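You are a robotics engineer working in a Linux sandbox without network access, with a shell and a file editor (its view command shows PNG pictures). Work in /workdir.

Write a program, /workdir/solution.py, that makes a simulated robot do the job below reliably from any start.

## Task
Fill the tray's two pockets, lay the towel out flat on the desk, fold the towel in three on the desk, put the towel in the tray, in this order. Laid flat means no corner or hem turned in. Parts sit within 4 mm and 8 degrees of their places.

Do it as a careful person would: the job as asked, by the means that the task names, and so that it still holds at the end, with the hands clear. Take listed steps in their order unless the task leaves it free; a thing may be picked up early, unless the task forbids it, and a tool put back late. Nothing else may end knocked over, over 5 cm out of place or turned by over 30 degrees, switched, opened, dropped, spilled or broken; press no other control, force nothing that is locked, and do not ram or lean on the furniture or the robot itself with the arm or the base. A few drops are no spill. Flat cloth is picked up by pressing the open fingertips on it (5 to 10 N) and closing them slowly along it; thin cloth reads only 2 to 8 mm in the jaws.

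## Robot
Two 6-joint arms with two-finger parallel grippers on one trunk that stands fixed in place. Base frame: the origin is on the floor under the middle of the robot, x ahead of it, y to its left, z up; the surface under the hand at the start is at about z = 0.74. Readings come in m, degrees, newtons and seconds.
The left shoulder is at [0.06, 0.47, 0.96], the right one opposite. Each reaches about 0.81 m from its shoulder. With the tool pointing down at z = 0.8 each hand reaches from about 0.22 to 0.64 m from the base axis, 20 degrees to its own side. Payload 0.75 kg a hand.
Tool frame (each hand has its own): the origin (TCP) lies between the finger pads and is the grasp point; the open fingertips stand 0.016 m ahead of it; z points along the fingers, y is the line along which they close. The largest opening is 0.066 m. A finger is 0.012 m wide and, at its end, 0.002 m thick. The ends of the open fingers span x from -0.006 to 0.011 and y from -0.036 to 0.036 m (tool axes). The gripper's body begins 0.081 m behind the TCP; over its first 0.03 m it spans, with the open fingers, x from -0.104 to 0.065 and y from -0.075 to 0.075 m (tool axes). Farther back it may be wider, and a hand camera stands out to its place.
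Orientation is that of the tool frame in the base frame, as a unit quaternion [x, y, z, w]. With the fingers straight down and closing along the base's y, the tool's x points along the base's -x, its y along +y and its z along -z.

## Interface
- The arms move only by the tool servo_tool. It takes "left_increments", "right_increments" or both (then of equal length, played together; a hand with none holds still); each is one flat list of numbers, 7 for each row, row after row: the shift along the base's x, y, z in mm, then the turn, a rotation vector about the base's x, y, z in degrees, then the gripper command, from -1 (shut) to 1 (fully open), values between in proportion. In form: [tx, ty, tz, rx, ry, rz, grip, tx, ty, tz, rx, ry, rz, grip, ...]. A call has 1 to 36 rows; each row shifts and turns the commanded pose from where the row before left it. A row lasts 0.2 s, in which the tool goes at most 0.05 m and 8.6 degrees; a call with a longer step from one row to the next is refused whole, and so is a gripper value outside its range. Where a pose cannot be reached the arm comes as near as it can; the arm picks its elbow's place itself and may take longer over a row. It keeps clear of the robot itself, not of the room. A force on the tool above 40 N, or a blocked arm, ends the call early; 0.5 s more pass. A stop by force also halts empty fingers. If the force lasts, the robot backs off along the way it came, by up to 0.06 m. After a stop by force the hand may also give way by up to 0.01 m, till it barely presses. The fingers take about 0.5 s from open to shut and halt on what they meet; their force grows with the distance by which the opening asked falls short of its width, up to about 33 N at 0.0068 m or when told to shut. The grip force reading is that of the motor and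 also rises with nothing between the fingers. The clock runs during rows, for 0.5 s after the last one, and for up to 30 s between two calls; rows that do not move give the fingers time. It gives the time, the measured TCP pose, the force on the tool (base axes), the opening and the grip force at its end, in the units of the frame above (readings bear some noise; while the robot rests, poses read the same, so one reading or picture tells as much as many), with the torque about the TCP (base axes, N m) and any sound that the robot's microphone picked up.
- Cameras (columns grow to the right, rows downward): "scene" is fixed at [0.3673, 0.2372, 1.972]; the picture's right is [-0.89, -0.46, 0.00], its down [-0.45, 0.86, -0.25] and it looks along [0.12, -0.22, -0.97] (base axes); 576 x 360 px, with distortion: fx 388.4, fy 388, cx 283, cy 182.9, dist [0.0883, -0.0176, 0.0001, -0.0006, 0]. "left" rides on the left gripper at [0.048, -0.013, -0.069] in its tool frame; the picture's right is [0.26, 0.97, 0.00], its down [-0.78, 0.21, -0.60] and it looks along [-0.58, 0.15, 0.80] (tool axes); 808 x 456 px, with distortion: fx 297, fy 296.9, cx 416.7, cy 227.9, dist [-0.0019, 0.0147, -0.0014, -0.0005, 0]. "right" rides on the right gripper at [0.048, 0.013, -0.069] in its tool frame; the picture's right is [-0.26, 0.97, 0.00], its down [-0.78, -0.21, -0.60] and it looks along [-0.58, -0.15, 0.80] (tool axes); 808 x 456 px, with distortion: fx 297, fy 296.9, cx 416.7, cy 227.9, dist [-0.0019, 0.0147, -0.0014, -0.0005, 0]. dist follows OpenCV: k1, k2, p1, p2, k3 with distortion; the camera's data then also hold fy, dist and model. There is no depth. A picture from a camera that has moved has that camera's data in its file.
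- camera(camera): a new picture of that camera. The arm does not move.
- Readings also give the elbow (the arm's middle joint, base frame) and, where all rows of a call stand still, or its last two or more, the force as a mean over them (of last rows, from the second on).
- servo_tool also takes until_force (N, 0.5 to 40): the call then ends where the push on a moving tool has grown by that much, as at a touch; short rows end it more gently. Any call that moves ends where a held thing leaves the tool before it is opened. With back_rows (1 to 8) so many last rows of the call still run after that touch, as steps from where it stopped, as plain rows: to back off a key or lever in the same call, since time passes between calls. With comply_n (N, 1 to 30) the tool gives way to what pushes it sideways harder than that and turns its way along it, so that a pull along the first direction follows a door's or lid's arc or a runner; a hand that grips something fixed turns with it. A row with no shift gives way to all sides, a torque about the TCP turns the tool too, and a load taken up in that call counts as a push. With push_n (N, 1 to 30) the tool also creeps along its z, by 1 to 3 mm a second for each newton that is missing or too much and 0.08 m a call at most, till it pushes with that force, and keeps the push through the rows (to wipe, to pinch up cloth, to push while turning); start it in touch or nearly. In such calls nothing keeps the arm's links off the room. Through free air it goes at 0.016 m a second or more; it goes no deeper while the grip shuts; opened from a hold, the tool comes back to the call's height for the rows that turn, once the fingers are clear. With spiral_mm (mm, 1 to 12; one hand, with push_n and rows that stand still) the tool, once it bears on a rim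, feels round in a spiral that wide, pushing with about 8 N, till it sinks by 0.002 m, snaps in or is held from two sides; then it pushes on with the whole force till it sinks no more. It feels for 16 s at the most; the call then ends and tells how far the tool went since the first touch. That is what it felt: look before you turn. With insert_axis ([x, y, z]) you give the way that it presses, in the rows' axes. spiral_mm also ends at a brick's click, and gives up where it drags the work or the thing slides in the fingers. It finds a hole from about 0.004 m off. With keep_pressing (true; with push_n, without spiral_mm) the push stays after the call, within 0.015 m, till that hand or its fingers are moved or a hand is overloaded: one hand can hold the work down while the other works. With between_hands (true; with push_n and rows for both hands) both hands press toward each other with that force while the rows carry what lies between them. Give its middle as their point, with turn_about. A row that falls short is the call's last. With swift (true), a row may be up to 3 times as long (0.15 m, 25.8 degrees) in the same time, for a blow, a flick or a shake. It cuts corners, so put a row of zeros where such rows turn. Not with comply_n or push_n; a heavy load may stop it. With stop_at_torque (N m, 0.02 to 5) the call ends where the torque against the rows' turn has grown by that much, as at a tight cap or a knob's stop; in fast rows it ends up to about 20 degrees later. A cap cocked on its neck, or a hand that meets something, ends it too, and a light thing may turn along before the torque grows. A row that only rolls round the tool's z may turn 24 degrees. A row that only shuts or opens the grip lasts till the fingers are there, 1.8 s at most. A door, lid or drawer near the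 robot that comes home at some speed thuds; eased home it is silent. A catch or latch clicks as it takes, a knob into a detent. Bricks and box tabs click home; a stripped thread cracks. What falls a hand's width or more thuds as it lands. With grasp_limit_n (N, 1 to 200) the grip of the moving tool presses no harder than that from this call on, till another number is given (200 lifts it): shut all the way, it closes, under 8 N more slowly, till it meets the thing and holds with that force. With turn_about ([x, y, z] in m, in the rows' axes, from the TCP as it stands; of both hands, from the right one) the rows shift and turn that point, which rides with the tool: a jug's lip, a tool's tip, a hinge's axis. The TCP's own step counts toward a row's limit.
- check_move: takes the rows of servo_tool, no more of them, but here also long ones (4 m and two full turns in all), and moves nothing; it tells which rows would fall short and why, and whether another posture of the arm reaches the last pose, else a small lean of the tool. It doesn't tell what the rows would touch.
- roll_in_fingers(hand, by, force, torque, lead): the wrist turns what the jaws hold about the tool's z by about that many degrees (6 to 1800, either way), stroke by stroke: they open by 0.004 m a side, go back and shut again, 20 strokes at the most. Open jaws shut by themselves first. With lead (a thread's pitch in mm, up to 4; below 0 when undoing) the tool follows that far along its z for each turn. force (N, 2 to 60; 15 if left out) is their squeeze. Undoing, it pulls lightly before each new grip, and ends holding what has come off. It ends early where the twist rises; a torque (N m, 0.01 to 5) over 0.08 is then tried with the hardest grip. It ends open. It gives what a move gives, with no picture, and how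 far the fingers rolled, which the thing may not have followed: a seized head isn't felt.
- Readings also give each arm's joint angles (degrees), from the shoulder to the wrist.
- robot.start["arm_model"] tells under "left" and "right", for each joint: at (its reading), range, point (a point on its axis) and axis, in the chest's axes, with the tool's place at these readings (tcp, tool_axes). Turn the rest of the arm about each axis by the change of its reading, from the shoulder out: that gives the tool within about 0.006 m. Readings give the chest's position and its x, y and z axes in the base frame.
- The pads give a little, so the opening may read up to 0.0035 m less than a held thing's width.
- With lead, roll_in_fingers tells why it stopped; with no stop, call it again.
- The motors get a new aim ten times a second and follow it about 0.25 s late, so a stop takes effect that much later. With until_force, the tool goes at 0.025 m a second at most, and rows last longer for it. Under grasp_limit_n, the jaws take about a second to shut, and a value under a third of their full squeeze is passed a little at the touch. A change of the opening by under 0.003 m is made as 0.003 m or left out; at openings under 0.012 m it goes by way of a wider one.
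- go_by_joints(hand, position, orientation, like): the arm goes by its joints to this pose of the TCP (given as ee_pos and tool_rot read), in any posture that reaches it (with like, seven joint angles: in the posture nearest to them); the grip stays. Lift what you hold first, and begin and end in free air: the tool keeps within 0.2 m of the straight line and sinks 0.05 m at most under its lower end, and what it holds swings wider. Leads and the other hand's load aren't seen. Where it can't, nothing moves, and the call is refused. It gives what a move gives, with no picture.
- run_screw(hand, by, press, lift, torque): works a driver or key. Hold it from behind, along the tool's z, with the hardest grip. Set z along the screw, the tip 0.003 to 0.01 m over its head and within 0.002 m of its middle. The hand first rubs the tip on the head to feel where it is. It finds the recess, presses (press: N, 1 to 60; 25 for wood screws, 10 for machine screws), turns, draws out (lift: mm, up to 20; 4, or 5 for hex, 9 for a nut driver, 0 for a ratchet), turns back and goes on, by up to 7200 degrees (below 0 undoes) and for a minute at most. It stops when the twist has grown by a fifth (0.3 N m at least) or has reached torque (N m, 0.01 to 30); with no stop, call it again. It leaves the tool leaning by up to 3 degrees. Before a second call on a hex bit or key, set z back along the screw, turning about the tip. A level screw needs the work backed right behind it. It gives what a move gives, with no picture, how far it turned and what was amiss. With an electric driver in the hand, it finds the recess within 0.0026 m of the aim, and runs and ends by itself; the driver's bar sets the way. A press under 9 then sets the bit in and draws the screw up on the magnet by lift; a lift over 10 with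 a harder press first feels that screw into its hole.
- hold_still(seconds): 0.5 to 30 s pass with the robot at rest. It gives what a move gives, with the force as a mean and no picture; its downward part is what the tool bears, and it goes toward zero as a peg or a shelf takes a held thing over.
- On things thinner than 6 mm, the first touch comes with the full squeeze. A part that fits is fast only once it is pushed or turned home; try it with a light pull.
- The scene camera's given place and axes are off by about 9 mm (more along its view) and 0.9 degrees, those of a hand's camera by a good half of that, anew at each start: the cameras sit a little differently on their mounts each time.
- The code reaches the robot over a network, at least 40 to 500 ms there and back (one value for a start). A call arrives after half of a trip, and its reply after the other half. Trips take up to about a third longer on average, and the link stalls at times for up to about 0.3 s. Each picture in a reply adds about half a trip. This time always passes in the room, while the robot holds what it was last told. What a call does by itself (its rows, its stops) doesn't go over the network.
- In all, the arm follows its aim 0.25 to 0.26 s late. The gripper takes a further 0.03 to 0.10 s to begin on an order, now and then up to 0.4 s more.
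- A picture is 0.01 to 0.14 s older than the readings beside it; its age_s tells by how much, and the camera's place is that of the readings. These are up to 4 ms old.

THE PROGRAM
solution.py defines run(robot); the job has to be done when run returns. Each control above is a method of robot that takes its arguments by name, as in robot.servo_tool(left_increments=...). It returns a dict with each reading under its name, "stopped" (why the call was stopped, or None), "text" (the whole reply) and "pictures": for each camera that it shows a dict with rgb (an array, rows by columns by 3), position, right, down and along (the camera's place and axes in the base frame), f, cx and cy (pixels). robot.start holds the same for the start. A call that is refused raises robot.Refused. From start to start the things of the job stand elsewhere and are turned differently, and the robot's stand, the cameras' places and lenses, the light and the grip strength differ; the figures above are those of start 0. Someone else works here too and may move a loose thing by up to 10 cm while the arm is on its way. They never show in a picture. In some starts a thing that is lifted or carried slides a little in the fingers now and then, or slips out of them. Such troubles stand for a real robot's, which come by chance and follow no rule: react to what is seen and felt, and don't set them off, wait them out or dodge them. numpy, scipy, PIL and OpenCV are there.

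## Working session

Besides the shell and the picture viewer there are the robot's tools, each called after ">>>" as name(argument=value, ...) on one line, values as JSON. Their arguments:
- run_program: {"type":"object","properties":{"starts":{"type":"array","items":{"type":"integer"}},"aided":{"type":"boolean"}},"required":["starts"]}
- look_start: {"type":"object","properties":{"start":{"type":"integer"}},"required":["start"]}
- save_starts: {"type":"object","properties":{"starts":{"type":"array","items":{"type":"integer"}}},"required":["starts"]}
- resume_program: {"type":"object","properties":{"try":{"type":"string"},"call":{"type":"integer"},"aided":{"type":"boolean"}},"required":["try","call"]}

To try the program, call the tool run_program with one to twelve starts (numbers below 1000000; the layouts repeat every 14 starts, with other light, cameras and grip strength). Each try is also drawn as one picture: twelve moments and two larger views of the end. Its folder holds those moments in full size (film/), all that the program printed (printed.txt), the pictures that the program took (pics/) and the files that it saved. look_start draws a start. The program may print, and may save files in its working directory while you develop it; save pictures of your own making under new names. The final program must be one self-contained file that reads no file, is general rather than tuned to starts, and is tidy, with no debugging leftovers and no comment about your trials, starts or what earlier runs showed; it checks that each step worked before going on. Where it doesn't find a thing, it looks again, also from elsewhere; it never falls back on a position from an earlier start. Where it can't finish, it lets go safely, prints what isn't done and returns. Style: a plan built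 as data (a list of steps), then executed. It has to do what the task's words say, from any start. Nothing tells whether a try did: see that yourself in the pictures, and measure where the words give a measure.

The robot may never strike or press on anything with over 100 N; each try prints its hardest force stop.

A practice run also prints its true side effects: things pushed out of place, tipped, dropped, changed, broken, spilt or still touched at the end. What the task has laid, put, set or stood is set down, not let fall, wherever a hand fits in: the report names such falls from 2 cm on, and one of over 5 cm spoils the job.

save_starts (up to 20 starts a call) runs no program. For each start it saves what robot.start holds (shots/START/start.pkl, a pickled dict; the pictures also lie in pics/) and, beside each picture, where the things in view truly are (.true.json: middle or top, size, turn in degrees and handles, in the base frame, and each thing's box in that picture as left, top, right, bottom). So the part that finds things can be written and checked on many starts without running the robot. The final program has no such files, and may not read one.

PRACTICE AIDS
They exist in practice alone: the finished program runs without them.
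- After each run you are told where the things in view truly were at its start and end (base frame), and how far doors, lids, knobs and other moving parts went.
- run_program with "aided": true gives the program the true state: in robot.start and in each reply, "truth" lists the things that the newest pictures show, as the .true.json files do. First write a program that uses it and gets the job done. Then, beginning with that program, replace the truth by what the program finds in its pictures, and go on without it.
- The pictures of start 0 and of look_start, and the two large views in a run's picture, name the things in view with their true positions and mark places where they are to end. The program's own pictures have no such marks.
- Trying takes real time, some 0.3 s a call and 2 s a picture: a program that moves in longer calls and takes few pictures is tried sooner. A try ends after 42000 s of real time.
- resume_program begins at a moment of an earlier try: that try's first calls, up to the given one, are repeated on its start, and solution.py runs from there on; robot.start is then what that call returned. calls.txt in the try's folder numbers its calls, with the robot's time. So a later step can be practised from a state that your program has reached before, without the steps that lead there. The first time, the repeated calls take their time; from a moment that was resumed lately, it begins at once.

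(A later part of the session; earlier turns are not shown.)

```bash
cd /workdir; cat dev/src/c_parts_sight.py dev/src/c_towel_sight.py
```

```text
# ---------------------------------------------------------------- seeing the parts

def ramp(values, zero, one):
    return np.clip((values - zero) / (one - zero), -1, 1)


def channels(view, blur=0.8):
    return np.moveaxis(cv2.GaussianBlur(view.rgb, (0, 0), blur), -1, 0)


def towel_evidence(view):
    """From -1 to 1 for each pixel: how surely it shows the teal towel. The robot's dark grey tells nothing."""
    red, green, blue = channels(view, 0.5)
    teal = (green + blue - 1.7 * red) / (red + green + blue + 40)
    return np.clip((teal - 0.04) / 0.12, 0, 1) + np.clip((teal + 0.04) / 0.12, -1, 0) * (red > 50)


def soap_evidence(view, model):
    red, green, blue = channels(view)
    return [ramp((green - blue) / (red + green + blue + 30), 0.235, 0.285)]


def jar_evidence(view, model):
    """The evidence for the jar's body and that for its lid, whose copper is told from the desk's wood alone."""
    red, green, blue = channels(view, 1.0)
    total = red + green + blue + 20
    grey = np.minimum(ramp(blue / total, 0.218, 0.235), ramp(red, 45, 60))
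    copper = np.minimum(ramp((2 * green - red - 1.36 * blue) / total, -0.047, -0.059), ramp(red, 45, 60))
    rows, columns = np.mgrid[:red.shape[0]:4, :red.shape[1]:4]
    floor, rim, platform = (view.camera.ground(np.c_[columns.ravel(), rows.ravel()] + 1.5, z)
                            for z in (DESK_Z, RIM_Z, PLATFORM_Z))
    tray = model.over_tray(floor, 0.004) | model.over_tray(rim, 0.004)
    desk = model.on_desk(floor) & (platform[:, 0] > PLATFORM_END + 0.005) & ~tray
    tray, desk = (cv2.resize(mask.reshape(rows.shape).astype(np.float32), red.shape[::-1]) > 0.5 for mask in (tray, desk))
    either = np.maximum(grey, copper)
    body = np.select([desk, tray], [np.maximum(grey, 0.8 * copper), grey], np.minimum(either, 0))
    lid = np.select([desk, tray], [either, np.maximum(grey, 0) * ramp(red, 215, 235)], np.minimum(either, 0))
    towel, soap = cv2.dilate(towel_evidence(view), np.ones((5, 5))) > 0.5, soap_evidence(view, model)[0] > 0
    return [np.select([towel, soap], [-1, -0.2], layer) for layer in (body, lid)]


def rings(*profile):
    return np.array([(*(radius * toward(angle)), z) for radius, z in profile for angle in range(0, 360, 12)])


def rounded_box(half, radius):
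    ball = unit(np.mgrid[:3, :3, :3].reshape(3, -1).T[1:])
    signs = 2 * np.mgrid[:2, :2, :2].reshape(3, -1).T - 1
    return (signs[:, None] * (half - radius + radius * ball)).reshape(-1, 3)


@dataclass(eq=False)
class Part:
    """A convex part whose own z is up when it stands as it should.

    Its layers are the points of the whole and of a cap on it; evidence gives a picture for each.
    """
    name: str
    half: np.ndarray
    layers: list
    is_round: bool
    pocket: np.ndarray
    evidence: callable

    def stances(self):
        """The ways in which it can rest on a level."""
        return [np.eye(3), turn(0, 90, 0)] + ([] if self.is_round else [turn(90, 0, 0)])


JAR_LID = rings((0.021, 0.0215), (0.021, 0.0325), (0.02, 0.0335))
JAR = Part('jar', vec(0.021, 0.021, 0.0335), [np.r_[rings((0.018, -0.0335), (0.0205, -0.031)), JAR_LID], JAR_LID],
           True, ROUND_POCKET, jar_evidence)
SOAP = Part('soap', vec(0.035, 0.014, 0.025), [rounded_box(vec(0.035, 0.014, 0.025), 0.003)],
            False, SLOT, soap_evidence)


@dataclass
class Placing:
    """Where a part is, and what share of its outline's area the picture bears out."""
    point: np.ndarray
    axes: np.ndarray
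    support: float = 0.0

    @property
    def tilt(self):
        return np.degrees(np.arccos(min(abs(self.axes[2, 2]), 1)))

    def corners(self, part, layer=0):
        return self.point + part.layers[layer] @ self.axes.T


class Sighting:
    """Fits a part's outline to what one picture shows of it."""

    def __init__(self, part, view, model):
        self.part, self.view, self.model = part, view, model
        self.layers = [(layer * (1 - view.hidden)).astype(np.float32) for layer in part.evidence(view, model)]
        self.row_sums = [np.cumsum(gain, 1, dtype=float) - gain / 2 for gain in np.diff(self.layers, axis=0, prepend=0)]

    def outline(self, placing, layer=0):
        corners = placing.corners(self.part, layer)
        if norm(self.model.to_tray(placing.point) - self.part.pocket) < 0.012:
            corners[:, 2] = np.maximum(corners[:, 2], POCKET_EDGE_Z - 0.002)
        return cv2.convexHull(self.view.camera.project(corners).clip(-2000, 3000).astype(np.float32))[:, 0]

    def mask(self, placing, margin=0, layer=0):
        outline = np.round(self.outline(placing, layer)).astype(np.int32)
        mask = cv2.fillConvexPoly(np.zeros_like(self.view.hidden), outline, 1)
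        return cv2.dilate(mask, cv2.getStructuringElement(cv2.MORPH_ELLIPSE, (2 * margin + 1,) * 2))

    def score(self, placing):
        """The sum of the evidence inside the outlines, taken along their borders."""
        total = 0.0
        for layer, sums in enumerate(self.row_sums):
            loop = self.outline(placing, layer)
            loop = np.r_[loop, loop[:1]]
            length = np.r_[0, np.cumsum(norm(np.diff(loop, axis=0)))]
            x, y = (np.interp(np.linspace(0, length[-1], 241), length, values) for values in loop.T)
            x = np.clip(x, 0, sums.shape[1] - 1)
            total += ndimage.map_coordinates(sums, [(y[1:] + y[:-1]) / 2, (x[1:] + x[:-1]) / 2], order=1) @ np.diff(y)
        return total

    def refine(self, placing, shifts, turns):
        """The best placing near a given one; shifts and turns are the freedoms, each as long as it is unsure."""
        freedoms = np.array([(*s, 0, 0, 0) for s in shifts] + [(0, 0, 0, *t) for t in turns])
        area = max(cv2.contourArea(self.outline(placing)), 1.0)

        def moved(amounts):
            change = amounts @ freedoms
            return Placing(placing.point + change[:3], turn(*change[3:]) @ placing.axes)

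        amounts = np.zeros(len(freedoms))
        for size in (0.7, 0.15):
            simplex = amounts + size * np.r_[np.zeros((1, len(amounts))), np.eye(len(amounts))]
            amounts = optimize.minimize(lambda a: 0.002 * a @ a - self.score(moved(a)) / area, amounts, method='Nelder-Mead',
                                        options=dict(initial_simplex=simplex, xatol=0.01, fatol=1e-4, maxfev=300)).x
        best = moved(amounts)
        inside, near = self.mask(best) > 0, self.mask(best, int(0.2 * area ** 0.5) + 1) > 0
        evidence = np.where(self.mask(best, 0, -1) > 0, self.layers[-1], self.layers[0])
        borne = np.sum(evidence[inside] > 0.2)
        against = np.sum(evidence[inside] < -0.2) + np.sum(evidence[near & ~inside] > 0.2)
        best.support = borne / max(borne + against, 0.55 * area)
        return best

    def resting(self, level=DESK_Z):
        """The part as it rests on a level anywhere in view, or None."""
        share = np.mean([sample(self.layers[0], self.view.camera.project(ROOM.points(level + z)))
                         for z in (0.012, 0.03)], 0)
        share = ndimage.gaussian_filter(share, 0.009 / ROOM.cell)
        found = []
        for _ in range(2):
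            xy = ROOM.xy.reshape(-1, 2)[share.argmax()]
            if share.max() < 0:
                break
            share[norm(ROOM.xy - xy) < 0.05] = -1
            for number, stance in enumerate(self.part.stances()):
                height = np.abs(stance[2]) @ self.part.half
                turns = [] if self.part.is_round and not number else [(0, 0, 30)]
                for yaw in range(0, 360 if self.part.is_round else 180, 60) if turns else (0,):
                    start = Placing(vec(*xy, level + height), turn(0, 0, yaw) @ stance)
                    placing = self.refine(start, 0.015 * np.eye(3)[:2], turns)
                    found.append((placing.support - 0.06 * bool(number), len(found), placing))
            if max(found)[0] > 0.8:
                break
        return max(found)[2] if found and max(found)[0] > 0.55 else None

    def held(self, expected):
        """The part between the jaws, where it can only have slid along them or pivoted about them."""
        x, y, z = self.view.tool[1].T
        return self.refine(expected, (0.005 * x, 0.0006 * y, 0.005 * z), (0.6 * x, 5 * y) + ((0.6 * z,) * (not self.part.is_round)))

    def seated(self):
        """The part as it sits in or on its pocket."""
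        axes = turn(0, 0, self.model.tray[2] + 90)
        expected = Placing(vec(*self.model.from_tray(self.part.pocket), TRAY_FLOOR_Z + self.part.half[2]), axes)
        return self.refine(expected, np.diag([0.002, 0.002, 0.006]), (3 * axes[:, 0], 6 * axes[:, 1]))

    def in_tray(self):
        """The part in its pocket or, failing that, however it has come to rest in or on the tray; or None."""
        seated = self.seated()
        if seated.support > 0.45:
            return seated
        found = [seated, self.resting(TRAY_FLOOR_Z), self.resting(BLOCK_Z)]
        found = [self.refine(placing, 0.005 * np.eye(3), 12 * np.eye(3)) for placing in found if placing is not None]
        best = max(found, key=lambda placing: placing.support)
        best = seated if seated.support > best.support - 0.1 else best
        return best if best.support > 0.3 else None


# ---------------------------------------------------------------- seeing the towel

TOWEL_LENGTH, TOWEL_WIDTH, CLOTH = 0.415, 0.277, 0.006
MAP = Grid((0.13, -0.56), (0.9, 0.56), 0.002)
NEAR, FAR = -1, 1


@dataclass
class Corner:
    """A tip of the outline, the two sides that run from it, and how far it falls short of their crossing."""
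    point: np.ndarray
    inward: np.ndarray
    sides: np.ndarray
    bluntness: float

    @property
    def angle(self):
        return abs(wrap(heading(self.sides[0]) - heading(self.sides[1])))

    @property
    def is_clean(self):
        return abs(self.angle - 90) < 10 and self.bluntness < 0.0095

    def side_toward(self, point):
        return self.sides[np.argmax(self.sides @ (point - self.point))]


class Outline:
    """The towel seen from above, from several views of which the nearest counts most."""

    def __init__(self, model, views, z=DESK_Z + CLOTH / 2):
        self.views, self.z = views, z
        points, votes = MAP.points(z), 0.0
        for view in views:
            vote = np.round(sample(towel_evidence(view) * (1 - view.hidden), view.camera.project(points)))
            weight = (view.camera.place[2] - z) / norm(points - view.camera.place) ** 3
            votes = votes + weight * np.where(vote < 0, -3, vote)
        votes[~model.on_desk(MAP.xy, -0.005)] = -1
        seen = ndimage.binary_opening(votes > 0, np.ones((2, 2)))
        unseen, nearest = ndimage.distance_transform_edt(~seen & (votes >= 0), return_indices=True)
        patches = ndimage.label(seen[tuple(nearest)])[0]
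        self.mask = ndimage.binary_fill_holes(patches == 1 + np.argmax(np.bincount(patches[seen], minlength=2)[1:]))
        self.area = self.mask.sum() * MAP.cell ** 2
        self.rim = np.zeros((0, 2))
        if np.sum(seen & self.mask) > 250:
            cells = max(cv2.findContours(self.mask.astype(np.uint8), cv2.RETR_EXTERNAL, cv2.CHAIN_APPROX_NONE)[0], key=len)
            loop = MAP.low + MAP.cell * ndimage.gaussian_filter1d(cells[:, 0, ::-1].astype(float), 1, axis=0, mode='wrap')
            length = np.r_[0, np.cumsum(norm(np.diff(loop, axis=0)))]
            self.rim = np.transpose([np.interp(np.arange(0, length[-1], MAP.cell), length, values) for values in loop.T])
            self.centre = MAP.xy[self.mask].mean(0)
            self.guesswork = MAP.cell * MAP.value(unseen, self.rim).max()

    @property
    def found(self):
        return len(self.rim) > 0

    def corner(self, merit):
        """The corner at that point of the rim which has the highest merit."""
        rim = np.roll(self.rim, -np.argmax(merit), axis=0)
        runs = np.array([rim.take(sense * np.arange(12, 44), axis=0, mode='wrap') for sense in (1, -1)])
        sides = unit(runs[:, 16:].mean(1) - runs[:, :16].mean(1))
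        normals = sides[:, ::-1] * vec(-1, 1)
        crossing = np.linalg.lstsq(normals, np.sum(normals * runs.mean(1), 1), rcond=None)[0]
        return Corner(rim[0], unit(runs[:, :12].mean((0, 1)) - rim[0]), sides, norm(rim - crossing).min())

    def box(self):
        """The four corners by end (NEAR or FAR) and hand."""
        ahead = toward(wrap(cv2.minAreaRect(self.rim.astype(np.float32))[2], 90))
        return {end: {hand: self.corner(self.rim @ (end * ahead + SIDE[hand] * across(ahead))) for hand in HANDS}
                for end in (NEAR, FAR)}

    def measures(self):
        """The lengths of both sides and of both ends, and how far the rim strays from the box's four lines."""
        box = self.box()
        loop = np.array([box[end][hand].point for end, hand in ((NEAR, 'left'), (FAR, 'left'), (FAR, 'right'), (NEAR, 'right'))])
        edges = np.roll(loop, -1, axis=0) - loop
        offsets = np.sum((self.rim[:, None] - loop) * unit(edges)[:, ::-1] * vec(-1, 1), -1)
        return norm(edges)[::2], norm(edges)[1::2], np.abs(offsets).min(1).max()

    def is_oblong(self, lengths, widths, strays):
        """Whether it is a straight-sided oblong with measures in the given ranges."""
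        length, width, stray = self.measures()
        return stray < strays and all(low < value < high for values, (low, high) in ((length, lengths), (width, widths))
                                      for value in values)

    @property
    def is_flat(self):
        return (self.is_oblong(TOWEL_LENGTH + vec(-0.015, 0.013), TOWEL_WIDTH + vec(-0.012, 0.012), 0.009)
                and all(corner.is_clean for end in self.box().values() for corner in end.values()))
```

```bash
cd /workdir; cat dev/src/e_parts.py
```

```text
# ---------------------------------------------------------------- the parts

GRIP_MIDDLE = vec(0.0035, 0, 0)
CARRY_GAP = 0.012
HANDOVER_SPOTS = np.array([(0.30, 0.0), (0.36, -0.01), (0.30, -0.06), (0.30, 0.04), (0.38, 0.04)])
TIPPING_SPOTS = np.array([(0.40, -0.09), (0.36, -0.06), (0.44, -0.11)])
TIP_FROM, TIP_TO = 42.0, -48.0
SETTING_YAW = {JAR: 55.0, SOAP: 90.0}


def lookouts(model):
    """Pairs of poses from which the hands' cameras see the whole desk and the tray between them."""
    x, y, _ = model.tray
    return [(leaning((0.30, 0.30, 1.05), -10, -15), leaning((0.28, -0.12, 1.0), 30, -5)),
            (leaning((0.38, 0.42, 0.95), -100), leaning((x - 0.1, y - 0.03, 0.93), 90)),
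            (leaning((0.42, 0.15, 0.97), -100), leaning((x - 0.02, y + 0.07, 0.95), -80)),
            (leaning((0.33, 0.18, 0.95), 60), leaning((x - 0.18, y, 0.95), 0))]


def sight(rig, part, view):
    """Where a view shows a part, be it on the desk, in its pocket or elsewhere in the tray; or None."""
    sighting = Sighting(part, view, rig.model)
    placing = sighting.resting()
    if placing is None or rig.model.over_tray(placing.point, 0.03):
        placing = sighting.in_tray() if view.name in HANDS and rig.model.over_tray(view.camera.place, 0.07) else None
    if placing is not None:
        rig.parts[part] = placing
    return placing


def notice_others(rig, part, view):
    """Notes where the other part stands on the desk, so that the hands keep off it."""
    for other in {JAR, SOAP} - {part}:
        if other not in rig.parts or not rig.model.over_tray(rig.parts[other].point):
            placing = Sighting(other, view, rig.model).resting()
            if placing is not None and not rig.model.over_tray(placing.point, 0.03):
                rig.parts[other] = placing


def find(rig, part):
    """Looks for a part from one pair of lookouts after another, beginning elsewhere each time."""
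    rig.parts.pop(part, None)
    rig.searches[part] += 1
    for poses in np.roll(lookouts(rig.model), 1 - rig.searches[part], axis=0):
        rig.travel(dict(zip(HANDS, poses)), OPEN)
        views = [rig.look(name) for name in (*HANDS, 'scene')]
        rig.towel = Outline(rig.model, views)
        if any(sight(rig, part, view) for view in views[:2]):
            notice_others(rig, part, views[0])
            return
    rig.park()
    if not sight(rig, part, rig.look('scene')):
        raise Trouble(f'the {part.name} is not to be seen')


def obstacles(rig, part):
    """Points of everything else that stands on the desk."""
    rim = rig.model.from_tray(TRAY_HALF * np.mgrid[-1:1:21j, -1:1:11j].reshape(2, -1).T)
    others = [placing.corners(other)[::3, :2] for other, placing in rig.parts.items() if other is not part]
    return np.concatenate([rim, rig.towel.rim[::5], *others])


def gaps(points, others):
    return norm(np.asarray(points)[..., None, :2] - others).min(-1)


def lengthwise(part, placing):
    """The heading of the longest of a part's level axes; from a jar that lies, it points from the lid to the foot."""
    level = np.argsort(np.abs(placing.axes[2]))[:2]
    return heading(-placing.axes[:, level[np.argmax(part.half[level])]])


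def grasp_pose(rig, hand, part, placing, lean=None):
    """The pose in which a hand best takes a part, leaning as asked or else as little as it can; or None."""
    bearing, upright = bearing_of(hand, placing.point), placing.tilt < 45
    top = placing.corners(part)[:, 2].max()
    depth = (0.016 if part.is_round else 0.008) if upright else min(0.026, top - DESK_Z - 0.021)
    point = vec(*placing.point[:2], top - depth)
    if upright:
        point[:2] += (point[2] - placing.point[2]) * placing.axes[:2, 2] / placing.axes[2, 2]
    if rig.model.over_tray(point):
        bearing = rig.model.tray[2] + 80
    if part.is_round and placing.tilt < 8:
        yaws = bearing + np.arange(-75, 76, 15)
    else:
        yaws = lengthwise(part, placing) + vec(0, 180)
    near, choices = obstacles(rig, part), []
    for yaw in bearing + wrap(yaws - bearing):
        fingers = point[:2] + np.outer((-0.04, 0.04), across(toward(yaw)))
        cost = abs(yaw - bearing) + 5000 * max(0.02 - gaps(fingers, near).min(), 0)
        choices += [(cost + 30 * abs(angle) + 200 * abs(roll), yaw, angle, roll) for roll in (0, -8, 8, -16, 16)
                    for angle in (range(-20, 36, 5) if lean is None else (lean,))]
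    for _, yaw, angle, roll in sorted(choices):
        pose = leaning(point, yaw, angle, roll)
        pose[:3] -= axes_of(pose) @ GRIP_MIDDLE
        if all(within_reach(hand, moved(pose, z=z), opening(part, placing)) for z in (0, 0.06)):
            return pose
    return None


def opening(part, placing):
    return 0.05 if part is SOAP and abs(placing.axes[2, 1]) < 0.7 else OPEN


def lean_of(pose):
    return np.inf if pose is None else norm(pose[4:])


def hover(rig, hand, part, lean):
    """Brings the open hand over a part, following it if it has been moved; returns the pose to take it in."""
    arm = rig.arms[hand]
    for _ in range(5):
        placing = rig.parts[part]
        pose = grasp_pose(rig, hand, part, placing, lean)
        if pose is None:
            del rig.parts[part]
            raise Trouble(f'the {part.name} is out of the {hand} hand\'s reach')
        above = moved(pose, z=placing.corners(part)[:, 2].max() + 0.036 - pose[2])
        if norm(arm.pose[:3] - above[:3]) < 0.008 and norm(arm.pose[3:] - above[3:]) < 20:
            return pose, above
        rig.travel({hand: above}, OPEN)
        for aside in (0, 0.05, -0.05):
            if aside:
                back = vec(*(aside * across(toward(pose[3])) - 0.03 * toward(pose[3])), 0.08)
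                rig.go({hand: reaching(hand, leaning(above[:3] + back, pose[3]))})
            view = rig.look(hand)
            if sight(rig, part, view):
                notice_others(rig, part, view)
                break
        else:
            del rig.parts[part]
            raise Trouble(f'the {part.name} is no longer where it was')
    raise Trouble(f'the {part.name} does not stay in one place')


def in_tool(arm, placing):
    point, axes = arm.tool
    return Placing(axes.T @ (placing.point - point), axes.T @ placing.axes)


def in_room(tool, grip):
    return Placing(tool[0] + tool[1] @ grip.point, tool[1] @ grip.axes)


def pick(rig, hand, part, lean=None):
    """Takes a part and lifts it a little; returns how it sits in the tool's frame."""
    arm = rig.arms[hand]
    pose, above = hover(rig, hand, part, lean)
    rig.go({hand: [Leg(above, opening(part, rig.parts[part])), Leg(pose, rows=3)]}, step=0.015)
    rig.settle(hand, pose, 0.0015)
    grip = in_tool(arm, rig.parts.pop(part))
    thickness = 2 * part.half[np.argmax(np.abs(grip.axes[1]))]
    if norm(arm.tool[0] - pose[:3]) > 0.005:
        raise Trouble(f'the fingers do not get down beside the {part.name}')
    rig.go({hand: [Leg(jaw=thickness + 0.004), Leg(jaw=thickness - 0.004), Leg(jaw=0.0), Leg()]}, touching=True)
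    if abs(arm.width - thickness + 0.001) > 0.005:
        raise Trouble(f'the fingers did not close on the {part.name}')
    rig.go({hand: Leg(moved(pose, z=CARRY_GAP), rows=3)})
    grip.point[1] = 0
    if not part.is_round:
        across_jaws = grip.axes[:, np.argmax(np.abs(grip.axes[1]))]
        grip.axes = turning(across_jaws * np.sign(across_jaws[1]), vec(0, 1, 0)) @ grip.axes
    return grip


def turning(direction, goal):
    """The least rotation that takes one direction to another."""
    axis = np.cross(direction, goal)
    return turn(*(unit(axis) * np.degrees(np.arctan2(norm(axis), direction @ goal))))


def carry(rig, hand, part, goal):
    """Takes the held part to a pose close above the desk, round what is in the way or else over it."""
    start, near = rig.arms[hand].pose, obstacles(rig, part)
    needed = min(0.052, *(gaps([start, goal], near) - 0.002))
    shares = np.linspace(0, 1, 12)[:, None]
    best = (np.inf, [moved(pose, z=max(0.09 + goal[2] - pose[2], 0)) for pose in (start, goal)])
    for offset in [np.zeros(2)] + [radius * toward(angle) for radius in (0.05, 0.1, 0.16) for angle in range(0, 360, 20)]:
        middle = moved((start + goal) / 2, *offset)
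        legs = norm(np.diff([start[:2], middle[:2], goal[:2]], axis=0))
        way = np.r_[start + shares * (middle - start), middle + shares * (goal - middle)]
        if (legs.sum() < best[0] and gaps(way, near).min() >= max(needed, 0.025) and within_reach(hand, middle, 0.04)
                and rig.model.on_desk(middle, 0.035) and middle[0] > PLATFORM_END + 0.06):
            best = (legs.sum(), [middle])
    rig.go({hand: best[1] + [goal]}, step=0.022)


def let_go(rig, hand, gap):
    arm = rig.arms[hand]
    rig.go({hand: [Leg(jaw=arm.width + 0.001), Leg(jaw=min(arm.width + gap, OPEN))]}, touching=True)
    rig.go({hand: [Leg(moved(arm.pose, z=0.035), rows=4), moved(arm.pose, z=0.07)]}, step=0.02)


def set_down(rig, hand, part, grip, spot, yaw, lean):
    """Carries the held part to a spot of the desk and sets it down there."""
    pose = leaning((0, 0, 0), yaw, lean)
    own = in_room((pose[:3], axes_of(pose)), grip)
    pose[:3] = vec(*(spot - own.point[:2]), DESK_Z - own.corners(part)[:, 2].min())
    carry(rig, hand, part, moved(pose, z=CARRY_GAP))
    rig.go({hand: Leg(moved(pose, z=-0.002), rows=4)}, touching=True)
    rig.parts[part] = in_room(rig.arms[hand].tool, grip)
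    let_go(rig, hand, OPEN)


def free_spot(rig, part, spots):
    room = np.minimum(gaps(spots, obstacles(rig, part)), 0.09) + rig.model.on_desk(spots, 0.04)
    return spots[np.argmax(room)]


def bring(rig, part):
    """Has a part stand upright where the right hand can take it straight from above."""
    for _ in range(7):
        if part not in rig.parts:
            find(rig, part)
        placing = rig.parts[part]
        leans = {hand: lean_of(grasp_pose(rig, hand, part, placing)) for hand in HANDS}
        hand = 'right' if leans['right'] <= leans['left'] else 'left'
        if hand == 'right' and leans[hand] == 0 and placing.tilt < 45:
            return
        rig.park([other for other in HANDS if other != hand])
        if hand == 'right' and leans[hand] == 0:
            stand_up(rig, part)
            continue
        grip = pick(rig, hand, part)
        spot, pose = free_spot(rig, part, HANDOVER_SPOTS), rig.arms[hand].pose
        yaw = bearing_of('right', spot) - 180 * (hand == 'left') if not part.is_round else bearing_of(hand, spot)
        set_down(rig, hand, part, grip, spot, yaw, pose[4:] @ toward(pose[3]))
    raise Trouble(f'the {part.name} does not come to stand within the right hand\'s reach')


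def stand_up(rig, part):
    """Turns a part that lies by a quarter about the jaws, having first laid it where there is room for that."""
    spot = free_spot(rig, part, TIPPING_SPOTS)
    yaw = bearing_of('right', spot) - 80
    placing = rig.parts[part]
    askew = wrap(lengthwise(part, placing) - yaw, 360 if part.is_round else 180)
    if norm(placing.point[:2] - spot) > 0.05 or abs(askew) > 20:
        grip = pick(rig, 'right', part)
        own = lengthwise(part, in_room((np.zeros(3), STRAIGHT_DOWN), grip)) * part.is_round
        set_down(rig, 'right', part, grip, spot, yaw + 180 * (abs(own) > 90), 0)
    else:
        grip = pick(rig, 'right', part, TIP_FROM)
        pose = moved(rig.arms['right'].pose, z=0.025)
        rig.go({'right': [pose, leaning(pose[:3], pose[3], TIP_TO)]}, step=0.02)
        set_down(rig, 'right', part, grip, spot, pose[3], TIP_TO)


def over_pocket(rig, part, grip, foot_z, aside=(0.0, 0.0)):
    """The pose that holds the part upright and in line with its pocket, its foot at a given height."""
    yaw = rig.model.tray[2] + SETTING_YAW[part]
    axes = axes_of(leaning((0, 0, 0), yaw))
    up = axes @ grip.axes[:, 2]
    axes = turning(up * np.sign(up[2]), vec(0, 0, 1)) @ axes
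    if not part.is_round:
        axes = turn(0, 0, wrap(yaw - heading(axes @ grip.axes[:, 0]), 180)) @ axes
    middle = vec(*rig.model.from_tray(part.pocket + aside), foot_z + part.half[2])
    return pose_of('right', middle - axes @ grip.point, axes)


def regard_grip(rig, part, grip):
    """Looks at the held part; returns how it now sits in the hand, and the view."""
    arm, view = rig.arms['right'], rig.look('right')
    placing = Sighting(part, view, rig.model).held(in_room(view.tool, grip))
    return (in_tool(arm, placing) if placing.support > 0.25 else grip), view


def refit_tray(rig, view, *placings):
    """Lets a view tell anew where the tray is, as it slides at a touch."""
    index = rig.model.part['tray']
    rig.model.cov[index, index] += vec(0.002, 0.002, 0.5) ** 2
    return rig.model.fit_room(view, covered(rig, view, *placings))


def is_seated(rig, part, placing):
    if placing is None:
        return False
    miss = vec(*(rig.model.to_tray(placing.point) - part.pocket), placing.point[2] - TRAY_FLOOR_Z - part.half[2])
    return norm(miss[:2]) < 0.003 and miss[2] < 0.004 and placing.tilt < 6


def insert(rig, part):
    """Takes a part with the right hand and sets it into its pocket."""
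    arm, model = rig.arms['right'], rig.model
    rig.park(['left'])
    grip = pick(rig, 'right', part)
    clear_z, beside = RIM_Z + 0.018, 0.058 * toward(SETTING_YAW[part] - 90)
    if model.over_tray(arm.pose):
        rig.go({'right': moved(arm.pose, z=max(clear_z - in_room(arm.tool, grip).corners(part)[:, 2].min(), 0))}, step=0.008)
        grip, _ = regard_grip(rig, part, grip)
    else:
        entry = vec(beside[0], TRAY_HALF[1] + 0.056 - part.pocket[1])
        carry(rig, 'right', part, over_pocket(rig, part, grip, DESK_Z + CARRY_GAP, entry))
        grip, _ = regard_grip(rig, part, grip)
        rig.go({'right': over_pocket(rig, part, grip, clear_z, entry)}, step=0.015)
    rig.go({'right': over_pocket(rig, part, grip, clear_z, beside)}, step=0.02)
    grip, view = regard_grip(rig, part, grip)
    if not refit_tray(rig, view, (part, in_room(view.tool, grip))):
        set_down(rig, 'right', part, grip, free_spot(rig, part, HANDOVER_SPOTS[2:]), 70, 0)
        survey(rig)
        raise Trouble('the tray is not where it was')
    rig.go({'right': over_pocket(rig, part, grip, clear_z - 0.008)}, step=0.015)
    for nudge in ((0, 0), (0, 0), (0, 0.002), (0, -0.002), (0.002, 0), (-0.002, 0)):
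        rig.go({'right': over_pocket(rig, part, grip, BLOCK_Z + 0.005)}, step=0.006)
        grip, _ = regard_grip(rig, part, grip)
        rig.settle('right', over_pocket(rig, part, grip, BLOCK_Z + 0.003, nudge))
        entered = over_pocket(rig, part, grip, POCKET_EDGE_Z - 0.007, nudge)
        rig.bear({'right': entered}, 0.003)
        if arm.tool[0][2] - entered[2] < 0.0035:
            break
    rig.bear({'right': moved(arm.pose, z=TRAY_FLOOR_Z - POCKET_EDGE_Z + 0.005)}, 0.004)
    let_go(rig, 'right', 0.011)
    if not is_seated(rig, part, sight(rig, part, rig.look('right'))):
        raise Trouble(f'the {part.name} does not sit in its pocket')
```

```bash
cd /workdir; cat dev/src/g_towel.py dev/src/z_plan.py
```

```text
# ---------------------------------------------------------------- pinching cloth

FINGERTIP = vec(0.005, 0, 0.0155)
FACING = {hand: -90 * SIDE[hand] for hand in HANDS}
DEEPEST_Z, HELD_LOW_Z = DESK_Z - 0.0035, DESK_Z + 0.029
TIP_DEPTH, HEM_DEPTH, HEM_MARGIN, HEM_LEAN = 0.025, 0.035, 0.019, 12
LEAST_CLOTH = 0.0025
FIRM_PRESS = 13.0
ARM_GIVE = 0.0019  # metres for each newton, with the hand a metre from the shoulder


@dataclass
class Pinch:
    """The open jaws press down in a pose and shut while the hand slides, so that one finger can stay in place."""
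    pose: np.ndarray
    opening: float
    slide: np.ndarray


def pinch_at(hand, point, yaws, z=DESK_Z + 0.0005, least=0, opening=OPEN, slide=(0.0, 0.0), roll=0.0):
    """The pinch that shuts on a point, with the yaw that is best by its given cost and its lean; None if out of reach."""
    bearing = bearing_of(hand, point)
    choices = [(cost + lean + 0.2 * abs(wrap(yaw - bearing)), bearing + wrap(yaw - bearing), lean)
               for yaw, cost in yaws for lean in range(least, 29, 2) if abs(wrap(yaw - bearing)) < 125]
    for _, yaw, lean in sorted(choices):
        pose = leaning((*(point - slide), z), yaw, lean, roll * np.sign(np.dot(slide, toward(yaw + 90))))
        pose[:3] -= axes_of(pose) @ FINGERTIP
        if within_reach(hand, moved(pose, z=0.002), opening) and within_reach(hand, moved(pose, *slide, 0.04), 0):
            return Pinch(pose, opening, vec(*slide))
    return None


def tip_pinch(hand, corner, deeper=0.0):
    """Gathers a tip from both sides; a narrow one farther in, where there is more cloth."""
    depth = TIP_DEPTH + deeper + 0.02 * (corner.angle < 45)
    yaws = [(heading(corner.inward) + half + off, 0.5 * abs(off)) for half in (0, 180) for off in range(-40, 41, 5)]
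    return pinch_at(hand, corner.point + depth * corner.inward, yaws)


def hem_pinch(hand, corner, partner):
    """Gathers the hem that runs from a corner to its partner: the inner finger stays, the outer one sweeps it in."""
    along = corner.side_toward(partner)
    inward = across(along) * np.sign(across(along) @ corner.inward)
    return pinch_at(hand, corner.point + HEM_MARGIN * along + HEM_DEPTH * inward, [(heading(along), 0)],
                    least=HEM_LEAN, opening=0.05, slide=0.024 * inward, roll=5)


def end_pinches(end):
    """A choice of pinches for both hands, at the two corners of an end that is about as wide as the towel."""
    def choose(outline, deeper):
        corners = outline.box()[end]
        if not 0.23 < norm(corners['left'].point - corners['right'].point) < TOWEL_WIDTH + 0.025:
            return dict.fromkeys(HANDS)
        return {hand: hem_pinch(hand, corners[hand], corners[OTHER[hand]].point) for hand in HANDS}
    return choose


def overview(rig, z=DESK_Z + CLOTH / 2):
    """Looks down on the towel from both sides, and again from elsewhere until its whole rim has been seen."""
    places = [rig.towel.centre] if rig.towel.found else []
    for place in places + [vec(0.45, 0.0), vec(0.5, 0.3), vec(0.3, 0.0), vec(0.45, -0.3)]:
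        x, y = np.clip(place, (0.3, -0.3), (0.45, 0.3))
        rig.travel({hand: reaching(hand, leaning((x, SIDE[hand] * max(SIDE[hand] * y + 0.2, 0.08), 1.05), FACING[hand], 8))
                    for hand in HANDS}, OPEN)
        rig.towel = Outline(rig.model, [rig.look(name) for name in (*HANDS, 'scene')], z)
        if rig.towel.found and rig.towel.guesswork < 0.012:
            break
    if not rig.towel.found:
        raise Trouble('the towel is not to be seen')
    return rig.towel


def release(rig, sweeps):
    """Opens the jaws a little and sweeps the gathered cloth out flat, each hand in its own direction."""
    ways = {}
    for hand, direction in sweeps.items():
        pose = rig.arms[hand].pose
        ways[hand] = [Leg(jaw=0.03, rows=2), Leg(moved(pose, *(0.03 * direction), 0.003), rows=3),
                      Leg(moved(pose, *(0.04 * direction), 0.06), rows=2)]
    rig.go(ways)


def press(rig, pinches):
    """Sets the open fingertips on the cloth, and lowers them further until they press firmly."""
    rig.bear({hand: [Leg(moved(pinch.pose, z=0.045), pinch.opening), Leg(moved(pinch.pose, z=0.014), rows=2),
                     Leg(pinch.pose, rows=3), Leg()] for hand, pinch in pinches.items()})
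    for _ in range(5):
        depths = {}
        for hand in pinches:
            pose, force = rig.arms[hand].pose, rig.arms[hand].force[2]
            wanted = (FIRM_PRESS - force) * ARM_GIVE * norm(pose[:2] - SHOULDER[hand][:2]) ** 2
            depths[hand] = min(wanted, pose[2] + axes_of(pose)[2] @ FINGERTIP - DEEPEST_Z)
        if max(depths.values()) < 0.001:
            break
        rig.bear({hand: Leg(moved(rig.arms[hand].pose, z=-depth), rows=2) for hand, depth in depths.items() if depth > 0})


def shut_on_cloth(rig, pinches):
    """Shuts the pressed jaws slowly and lifts them a little; unless all hold a fold, puts it down again."""
    shut = {hand: moved(rig.arms[hand].pose, *pinch.slide) for hand, pinch in pinches.items()}
    try:
        rig.go({hand: [Leg(pose, 0.0, rows=7), Leg(rows=2), Leg(moved(pose, z=0.045), rows=3)] for hand, pose in shut.items()})
        if all(rig.arms[hand].width > LEAST_CLOTH for hand in pinches):
            rig.let_go_at = None
            return True
    except Halt:
        pass
    rig.go({hand: Leg(moved(pose, z=0.016), rows=2) for hand, pose in shut.items()})
    release(rig, {hand: -unit(pinch.slide) for hand, pinch in pinches.items()})
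    return False


def grasp(rig, choose, look, outline=None):
    """Takes the cloth by the pinches that choose finds on an outline, once a close look has borne them out."""
    deeper = 0.0
    for _ in range(4):
        outline = outline or look(rig)
        first = choose(outline, deeper) if outline.found else {None: None}
        if None in first.values():
            raise Trouble('the towel offers no hold where one is needed')
        rig.travel({hand: moved(pinch.pose, *(-0.035 * toward(pinch.pose[3])), 0.082) for hand, pinch in first.items()}, OPEN)
        closer = Outline(rig.model, outline.views + [rig.look(hand) for hand in first], outline.z)
        pinches, outline = choose(closer, deeper) if closer.found else {None: None}, None
        if None in pinches.values() or any(norm(pinches[hand].pose[:2] - first[hand].pose[:2]) > 0.03 for hand in first):
            continue
        press(rig, pinches)
        if shut_on_cloth(rig, pinches):
            rig.towel = closer
            return pinches
        deeper += 0.01
    raise Trouble('the fingers get no hold of the towel')


def draw(rig, lines, step=0.045, rest=0):
    """Draws held cloth along one line of poses for each hand, then rests for some rows."""
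    ways = {hand: [rig.arms[hand].pose] for hand in lines}
    for goals in zip(*lines.values()):
        goals = {hand: reaching(hand, goal) for hand, goal in zip(lines, goals)}
        count = int(np.ceil(max(norm(goals[hand][:3] - way[-1][:3]) for hand, way in ways.items()) / step + 1e-6))
        for hand, way in ways.items():
            way += [reaching(hand, pose) for pose in np.linspace(way[-1], goals[hand], count + 1)[1:]]
    rig.go({hand: way[1:] + [Leg(rows=rest)] * bool(rest) for hand, way in ways.items()}, step=step + 0.001)


def outward(hand, point, lean=0.0):
    """The pose of a hand that points away from its shoulder."""
    return leaning(point, bearing_of(hand, point), lean)


def facing(hand, point, tilt=(0.0, 0.0)):
    """The pose of a hand that faces the other one; it leans in, so that their bodies keep apart."""
    return leaning(point, FACING[hand], 15) + vec(0, 0, 0, 0, *tilt)


def abreast(way, span):
    """The lines of both hands for a way of the point between them, given by x, z and the fingers' tilt toward x."""
    return {hand: [facing(hand, (x, SIDE[hand] * span / 2, z), (tilt, 0)) for x, z, tilt in way] for hand in HANDS}


def span_of(rig):
    return norm(rig.arms['left'].tool[0] - rig.arms['right'].tool[0])


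# ---------------------------------------------------------------- opening the towel

TRAILS = {'left': (vec(0.30, -0.11, 1.27), vec(0.62, 0.40, 0.80)), 'right': (vec(0.30, 0.11, 1.27), vec(0.65, -0.16, 0.80))}
SLACK_DIAGONAL, SLACK_WIDTH = 0.385, 0.215


def hanging_x(rig):
    """How near to the robot the towel can hang and still be over the desk."""
    return max(rig.model.desk[0, 0] + 0.03, 0.25)


def trail(rig, hand, share):
    """Hangs the towel from one hand and lands it on a slant, so that its lowest corner trails behind."""
    top, end = TRAILS[hand]
    start = rig.arms[hand].pose[:3]
    rise = [vec(*(0.7 * start[:2] + 0.3 * top[:2]), max(start[2], 1.12)), vec(*(0.3 * start[:2] + 0.7 * top[:2]), 1.32),
            top + vec(0, 0, 0.04)]
    draw(rig, {hand: [outward(hand, point) for point in rise]}, rest=5)
    draw(rig, {hand: [outward(hand, top + part * (end - top)) for part in (0.1, share)]})


def drop(rig, hands):
    """Lets go of cloth that is held just above the desk."""
    rig.go({hand: [Leg(jaw=0.045, rows=2), moved(rig.arms[hand].pose, *(-0.002 * rig.arms[hand].pose[4:]), 0.07)] for hand in hands})


def lay_aside(rig, hand):
    rig.park([OTHER[hand]])
    trail(rig, hand, 1.0)
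    rig.let_go_at = rig.arms[hand].pose[:2]
    drop(rig, [hand])


def haul(rig, outline):
    """Takes the towel just anywhere and trails it, which opens it and brings a corner within reach."""
    depth = ndimage.distance_transform_edt(outline.mask) * MAP.cell
    core = MAP.xy[depth >= min(0.035, depth.max())]
    hand = 'left' if outline.centre[1] > -0.05 else 'right'
    point = outline.centre if rig.model.over_tray(outline.centre) else core[np.argmin(norm(core - SHOULDER[hand][:2]))]
    rig.searches['haul'] += 1
    pinch = pinch_at(hand, point, [(bearing_of(hand, point) + 45 * (rig.searches['haul'] % 3 - 1), 0), (bearing_of(hand, point), 20)],
                     DESK_Z + 0.02)
    if pinch is None:
        raise Trouble('the towel is out of reach')
    rig.park([OTHER[hand]])
    rig.travel({hand: moved(pinch.pose, z=0.06)}, OPEN)
    press(rig, {hand: pinch})
    if shut_on_cloth(rig, {hand: pinch}):
        lay_aside(rig, hand)


def take_corner(rig):
    """The left hand takes the tip that stands out farthest, if need be after hauling the towel nearer."""
    def choose(outline, deeper):
        origin = outline.centre if rig.let_go_at is None else rig.let_go_at
        merit = norm(outline.rim - origin) - 0.03 * norm(outline.rim - SHOULDER['left'][:2])
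        return {'left': tip_pinch('left', outline.corner(merit), deeper)}

    for _ in range(4):
        outline = overview(rig)
        is_stack = outline.is_oblong((0.1, 0.33), (0.1, 0.33), 0.02) or rig.model.over_tray(outline.centre)
        if choose(outline, 0.0)['left'] is not None and not is_stack:
            try:
                grasp(rig, choose, overview, outline)
                return
            except Trouble:
                outline = overview(rig)
        haul(rig, outline)
    raise Trouble('no corner of the towel comes within reach')


def peek(hand, point):
    """A way to look at one spot with a free hand while the other holds the towel."""
    def look(rig):
        back = point - 0.06 * toward(bearing_of(hand, point))
        rig.travel({hand: reaching(hand, outward(hand, (*back, 0.98), -8))}, OPEN)
        return Outline(rig.model, [rig.look(hand), rig.look('scene')])
    return look


def take_tail(rig):
    """The right hand takes the corner that trails farthest behind the left one."""
    top, end = TRAILS['left']
    behind = unit((top - end)[:2])
    rig.park(['right'])
    trail(rig, 'left', 0.66)
    grasp(rig, lambda outline, deeper: {'right': tip_pinch('right', outline.corner(outline.rim @ behind), deeper)},
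          peek('right', top[:2] - 0.1 * behind))


def take_neighbour(rig):
    """Lays the slack diagonal down; the right hand then changes to the corner next to the left one's."""
    x, span = hanging_x(rig) + 0.03, min(span_of(rig) + 0.035, SLACK_DIAGONAL)

    def lines(*way):
        return {hand: [outward(hand, (x + ahead, y + SIDE[hand] * span / 2, z), 5) for ahead, y, z in way] for hand in HANDS}

    draw(rig, {hand: [moved(rig.arms[hand].pose, z=0.18 if hand == 'right' else 0.06), *line]
               for hand, line in lines((0, -0.055, 1.04)).items()}, rest=4)
    draw(rig, lines((0.08, -0.055, 0.985), (0.18, -0.035, 0.91), (0.27, -0.015, 0.82)))
    held = rig.arms['left'].pose
    rig.go({'left': reaching('left', vec(*held[:4], 0, -25))})
    drop(rig, ['right'])

    def choose(outline, deeper):
        corner = outline.corner(outline.rim @ toward(155))
        fits = 0.15 < norm(corner.point - held[:2]) < 0.3 and 55 < corner.angle < 130
        return {'right': tip_pinch('right', corner, deeper + 0.005) if fits else None}

    grasp(rig, choose, peek('right', vec(x + 0.1, 0.05)))


def lay_away(rig, span):
    """Lays the hanging towel down from near to far, so that its free corners come to lie near the robot."""
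    x = hanging_x(rig)
    draw(rig, abreast([(x + 0.07, 1.13, 0), (x + 0.2, 1.02, 5), (x + 0.34, 0.87, 10), (0.66, 0.79, 10)], span))
    drop(rig, HANDS)


def lay_toward(rig, span, x):
    """Lays the hanging towel down from far to near, and sweeps the held hem out at x."""
    x += HEM_DEPTH
    draw(rig, abreast([(x + 0.325, 1.12, 0), (x + 0.21, 1.0, 0), (x + 0.065, 0.84, -10), (x, HELD_LOW_Z + 0.001, -20)], span))
    release(rig, dict.fromkeys(HANDS, vec(-1, 0)))


def spread(rig):
    """Hangs the towel by the two corners and lays it out."""
    span = min(span_of(rig) + 0.015, SLACK_WIDTH)
    lines = abreast([(0.38, 1.2, 5), (hanging_x(rig), 1.18, 0)], span)
    draw(rig, {hand: [moved(rig.arms[hand].pose, z=0.15), *line] for hand, line in lines.items()}, rest=5)
    lay_away(rig, span)


def flat_x(rig):
    """Where the near hem of the flat towel is to lie."""
    return max(rig.model.desk[0, 0] + 0.025, 0.28)


def lies_ready(rig, outline):
    """Whether the towel lies flat and square before the robot."""
    left, right = (corner.point for corner in outline.box()[NEAR].values())
    x, y = (left + right) / 2
    return outline.is_flat and -0.015 < x - flat_x(rig) < 0.06 and abs(y) < 0.04 and abs(left[0] - right[0]) < 0.03


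def flatten(rig):
    """Takes the near corners and lays the towel down afresh, end for end unless they are clean, until it lies ready."""
    for number in range(8):
        outline = overview(rig)
        if lies_ready(rig, outline):
            return
        if outline.area < 0.65 * TOWEL_LENGTH * TOWEL_WIDTH or number == 7:
            break
        grasp(rig, end_pinches(NEAR), overview, outline)
        left, right = rig.towel.box()[NEAR].values()
        span, x = span_of(rig) - 0.002, rig.arms['left'].pose[0]
        if left.is_clean and right.is_clean and norm(left.point - right.point) > TOWEL_WIDTH - 0.012 and number != 3:
            draw(rig, abreast([(x, 0.95, 0), (0.55, 1.18, 0), (flat_x(rig) + 0.42, 1.16, 0)], span), rest=4)
            lay_toward(rig, span, flat_x(rig))
        else:
            draw(rig, abreast([(x, 0.95, 0), (0.4, 1.2, 0), (hanging_x(rig), 1.18, 0)], span), rest=4)
            lay_away(rig, span)
    raise Trouble('the towel does not lie flat')


# ---------------------------------------------------------------- folding the towel

HALF_FOLDED = 0.292
FOLDED = HALF_FOLDED / 2 + 0.004
FOLD_TILT = -10


def fold_over(rig, landings, direction, reach, layers, angles):
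    """Swings the held hem along an arc of a given reach, and lays its corners on their landings."""
    lines = {}
    for hand, landing in landings.items():
        end = landing - HEM_DEPTH * direction + HEM_MARGIN * unit(landings[OTHER[hand]] - landing)
        lines[hand] = [facing(hand, (*(end - reach * (1 + toward(angle)[0]) * direction),
                                     HELD_LOW_Z + layers * CLOTH * angle / 180 + 0.8 * reach * toward(angle)[1]),
                              FOLD_TILT * direction) for angle in angles]
    draw(rig, lines, step=0.03)
    release(rig, dict.fromkeys(HANDS, direction))


def fold_near_third(rig):
    """Lifts the near end, pulls the far end within reach, and lays the near third over the middle."""
    grasp(rig, end_pinches(NEAR), overview, rig.towel)
    span, aim = span_of(rig) - 0.002, max(rig.model.desk[0, 0] + HALF_FOLDED + 0.025, 0.555)
    draw(rig, abreast([(0.29, 0.85, 0), (aim - 0.31, 0.93, 0)], span), step=0.03, rest=2)
    pulled = Outline(rig.model, [rig.look('scene')])
    far = pulled.rim[(pulled.rim[:, 0] > 0.45) & (np.abs(pulled.rim[:, 1]) < 0.1)]
    far_x = np.median(far[:, 0]) if len(far) else 0.0
    if abs(far_x - aim) > 0.04:
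        far_x = aim
    flap = TOWEL_LENGTH - HALF_FOLDED
    landings = {hand: vec(far_x - HALF_FOLDED + flap, SIDE[hand] * (span / 2 + HEM_MARGIN)) for hand in HANDS}
    fold_over(rig, landings, vec(1, 0), flap - HEM_DEPTH + 0.005, 1, (80, 110, 140, 165, 180))
    if not overview(rig).is_oblong(HALF_FOLDED + vec(-0.018, 0.022), TOWEL_WIDTH + vec(-0.015, 0.02), 0.016):
        raise Trouble('the first fold is askew')


def fold_far_third(rig):
    """Lays the far third over the other two."""
    grasp(rig, end_pinches(FAR), overview, rig.towel)
    box = rig.towel.box()
    length = np.mean([box[NEAR][hand].point - box[FAR][hand].point for hand in HANDS], 0)
    direction = unit(length)
    landings = {hand: box[FAR][hand].point + ((box[NEAR][hand].point - box[FAR][hand].point) @ direction - 0.006) * direction
                for hand in HANDS}
    fold_over(rig, landings, direction, norm(length) / 2 - HEM_DEPTH - 0.003, 2, (35, 60, 90, 120, 150, 180))
    if not overview(rig, DESK_Z + 2 * CLOTH).is_oblong(FOLDED + vec(-0.025, 0.02), TOWEL_WIDTH + vec(-0.015, 0.025), 0.018):
        raise Trouble('the second fold is askew')


# ---------------------------------------------------------------- stowing the towel

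STOW = dict(roll=12, depth=0.04, turn=-90, far=0.18, near=-0.07)


def view_of_tray(rig):
    """Looks down into the tray, having found it anew if it is not where it was."""
    for _ in range(2):
        rig.travel({'right': reaching('right', leaning((*rig.model.from_tray((-0.03, 0.08)), 1.0), rig.model.tray[2] - 90, -5))}, OPEN)
        view = rig.look('right')
        if refit_tray(rig, view):
            return view
        survey(rig)
    raise Trouble('the tray is not to be seen')


def stow(rig):
    """Takes the folded towel by its right end and lays it into the tray from far to near."""
    def choose(outline, deeper):
        box = outline.box()
        left, right = ((box[NEAR][hand].point + box[FAR][hand].point) / 2 for hand in HANDS)
        inward = unit(left - right)
        return {'right': pinch_at('right', right + STOW['depth'] * inward, [(heading(inward) - 90, 0)], DESK_Z + 0.008,
                                  slide=0.024 * inward, roll=STOW['roll'])}

    rig.park(['left'])
    view_of_tray(rig)
    pinch = grasp(rig, choose, lambda rig: overview(rig, DESK_Z + 2 * CLOTH), rig.towel)['right']
    model, start, inward = rig.model, rig.arms['right'].pose, unit(pinch.slide)

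    def over_bay(x, z, tilt=0):
        return vec(*model.from_tray((x, 0)), z, model.tray[2] + STOW['turn'], *(tilt * toward(model.tray[2])))

    draw(rig, {'right': [moved(start, *(0.06 * inward), 0.12), moved(start, *(0.08 * inward), 0.3)]})
    far, near = STOW['far'], STOW['near']
    draw(rig, {'right': [over_bay(far, 1.09)]}, step=0.03, rest=5)
    draw(rig, {'right': [over_bay(far, 1.02), over_bay(far - 0.04, 0.985), over_bay(far - 0.15, 0.885),
                         over_bay(near + 0.03, 0.81, -10), over_bay(near, HELD_LOW_Z + 0.015, -12)]}, step=0.025)
    release(rig, {'right': -0.7 * toward(model.tray[2])})
    check_stowed(rig)


def check_stowed(rig):
    view = view_of_tray(rig)
    outline = rig.towel = Outline(rig.model, [view, rig.look('scene')], TRAY_FLOOR_Z + 2 * CLOTH)
    if not outline.found:
        raise Trouble('the towel is not in the tray')


# ---------------------------------------------------------------- the plan

@dataclass
class Step:
    """A piece of the job. Its action raises Trouble unless it worked; the plan then goes back by so many steps."""
    aim: str
    action: callable
    arguments: tuple = ()
    back: int = 0
    tries: int = 6


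PLAN = [
    Step('find desk and tray', survey, tries=3),
    Step('bring the jar to the right hand', bring, (JAR,)),
    Step('set the jar into its pocket', insert, (JAR,), back=1),
    Step('bring the soap to the right hand', bring, (SOAP,)),
    Step('set the soap into its pocket', insert, (SOAP,), back=1),
    Step('take a corner of the towel', take_corner),
    Step('take the opposite corner', take_tail, back=1),
    Step('take a neighbouring corner', take_neighbour, back=2),
    Step('spread the towel', spread, back=3),
    Step('lay the towel flat', flatten, back=4),
    Step('fold the near third over', fold_near_third, back=1),
    Step('fold the far third over', fold_far_third, back=6),
    Step('lay the towel into the tray', stow, back=7),
]


def free_hands(rig):
    """Sets down whatever the hands hold, opens them and lifts them clear."""
    shut = [hand for hand, arm in rig.arms.items() if arm.jaw == 0]
    hand = max(shut, key=lambda hand: rig.arms[hand].width, default=None)
    try:
        if hand and rig.arms[hand].width > 0.02:
            pose = rig.arms[hand].pose
            level = RIM_Z if rig.model.over_tray(pose, 0.02) else DESK_Z
            rig.go({hand: moved(pose, z=min(level + 0.04 - pose[2], 0))}, step=0.008, touching=True)
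        elif hand and rig.arms[hand].width > 0.001:
            rig.go({OTHER[hand]: Leg(jaw=OPEN)})
            lay_aside(rig, hand)
    except Halt:
        pass
    for hand, arm in rig.arms.items():
        try:
            rig.go({hand: [Leg(jaw=OPEN), moved(arm.pose, z=max(TRAVEL_Z - arm.pose[2], 0))]}, step=0.02)
        except Halt:
            pass


def run(robot):
    rig = Rig(robot)
    number, failures = 0, [0] * len(PLAN)
    while number < len(PLAN):
        step = PLAN[number]
        try:
            step.action(rig, *step.arguments)
            number += 1
        except Trouble as trouble:
            print(f'Could not {step.aim}: {trouble}.')
            free_hands(rig)
            failures[number] += 1
            if failures[number] == step.tries:
                print('Not done:', '; '.join(step.aim for step in PLAN[number - step.back:]))
                return
            number -= step.back
    rig.park()
    print('Done.')
```

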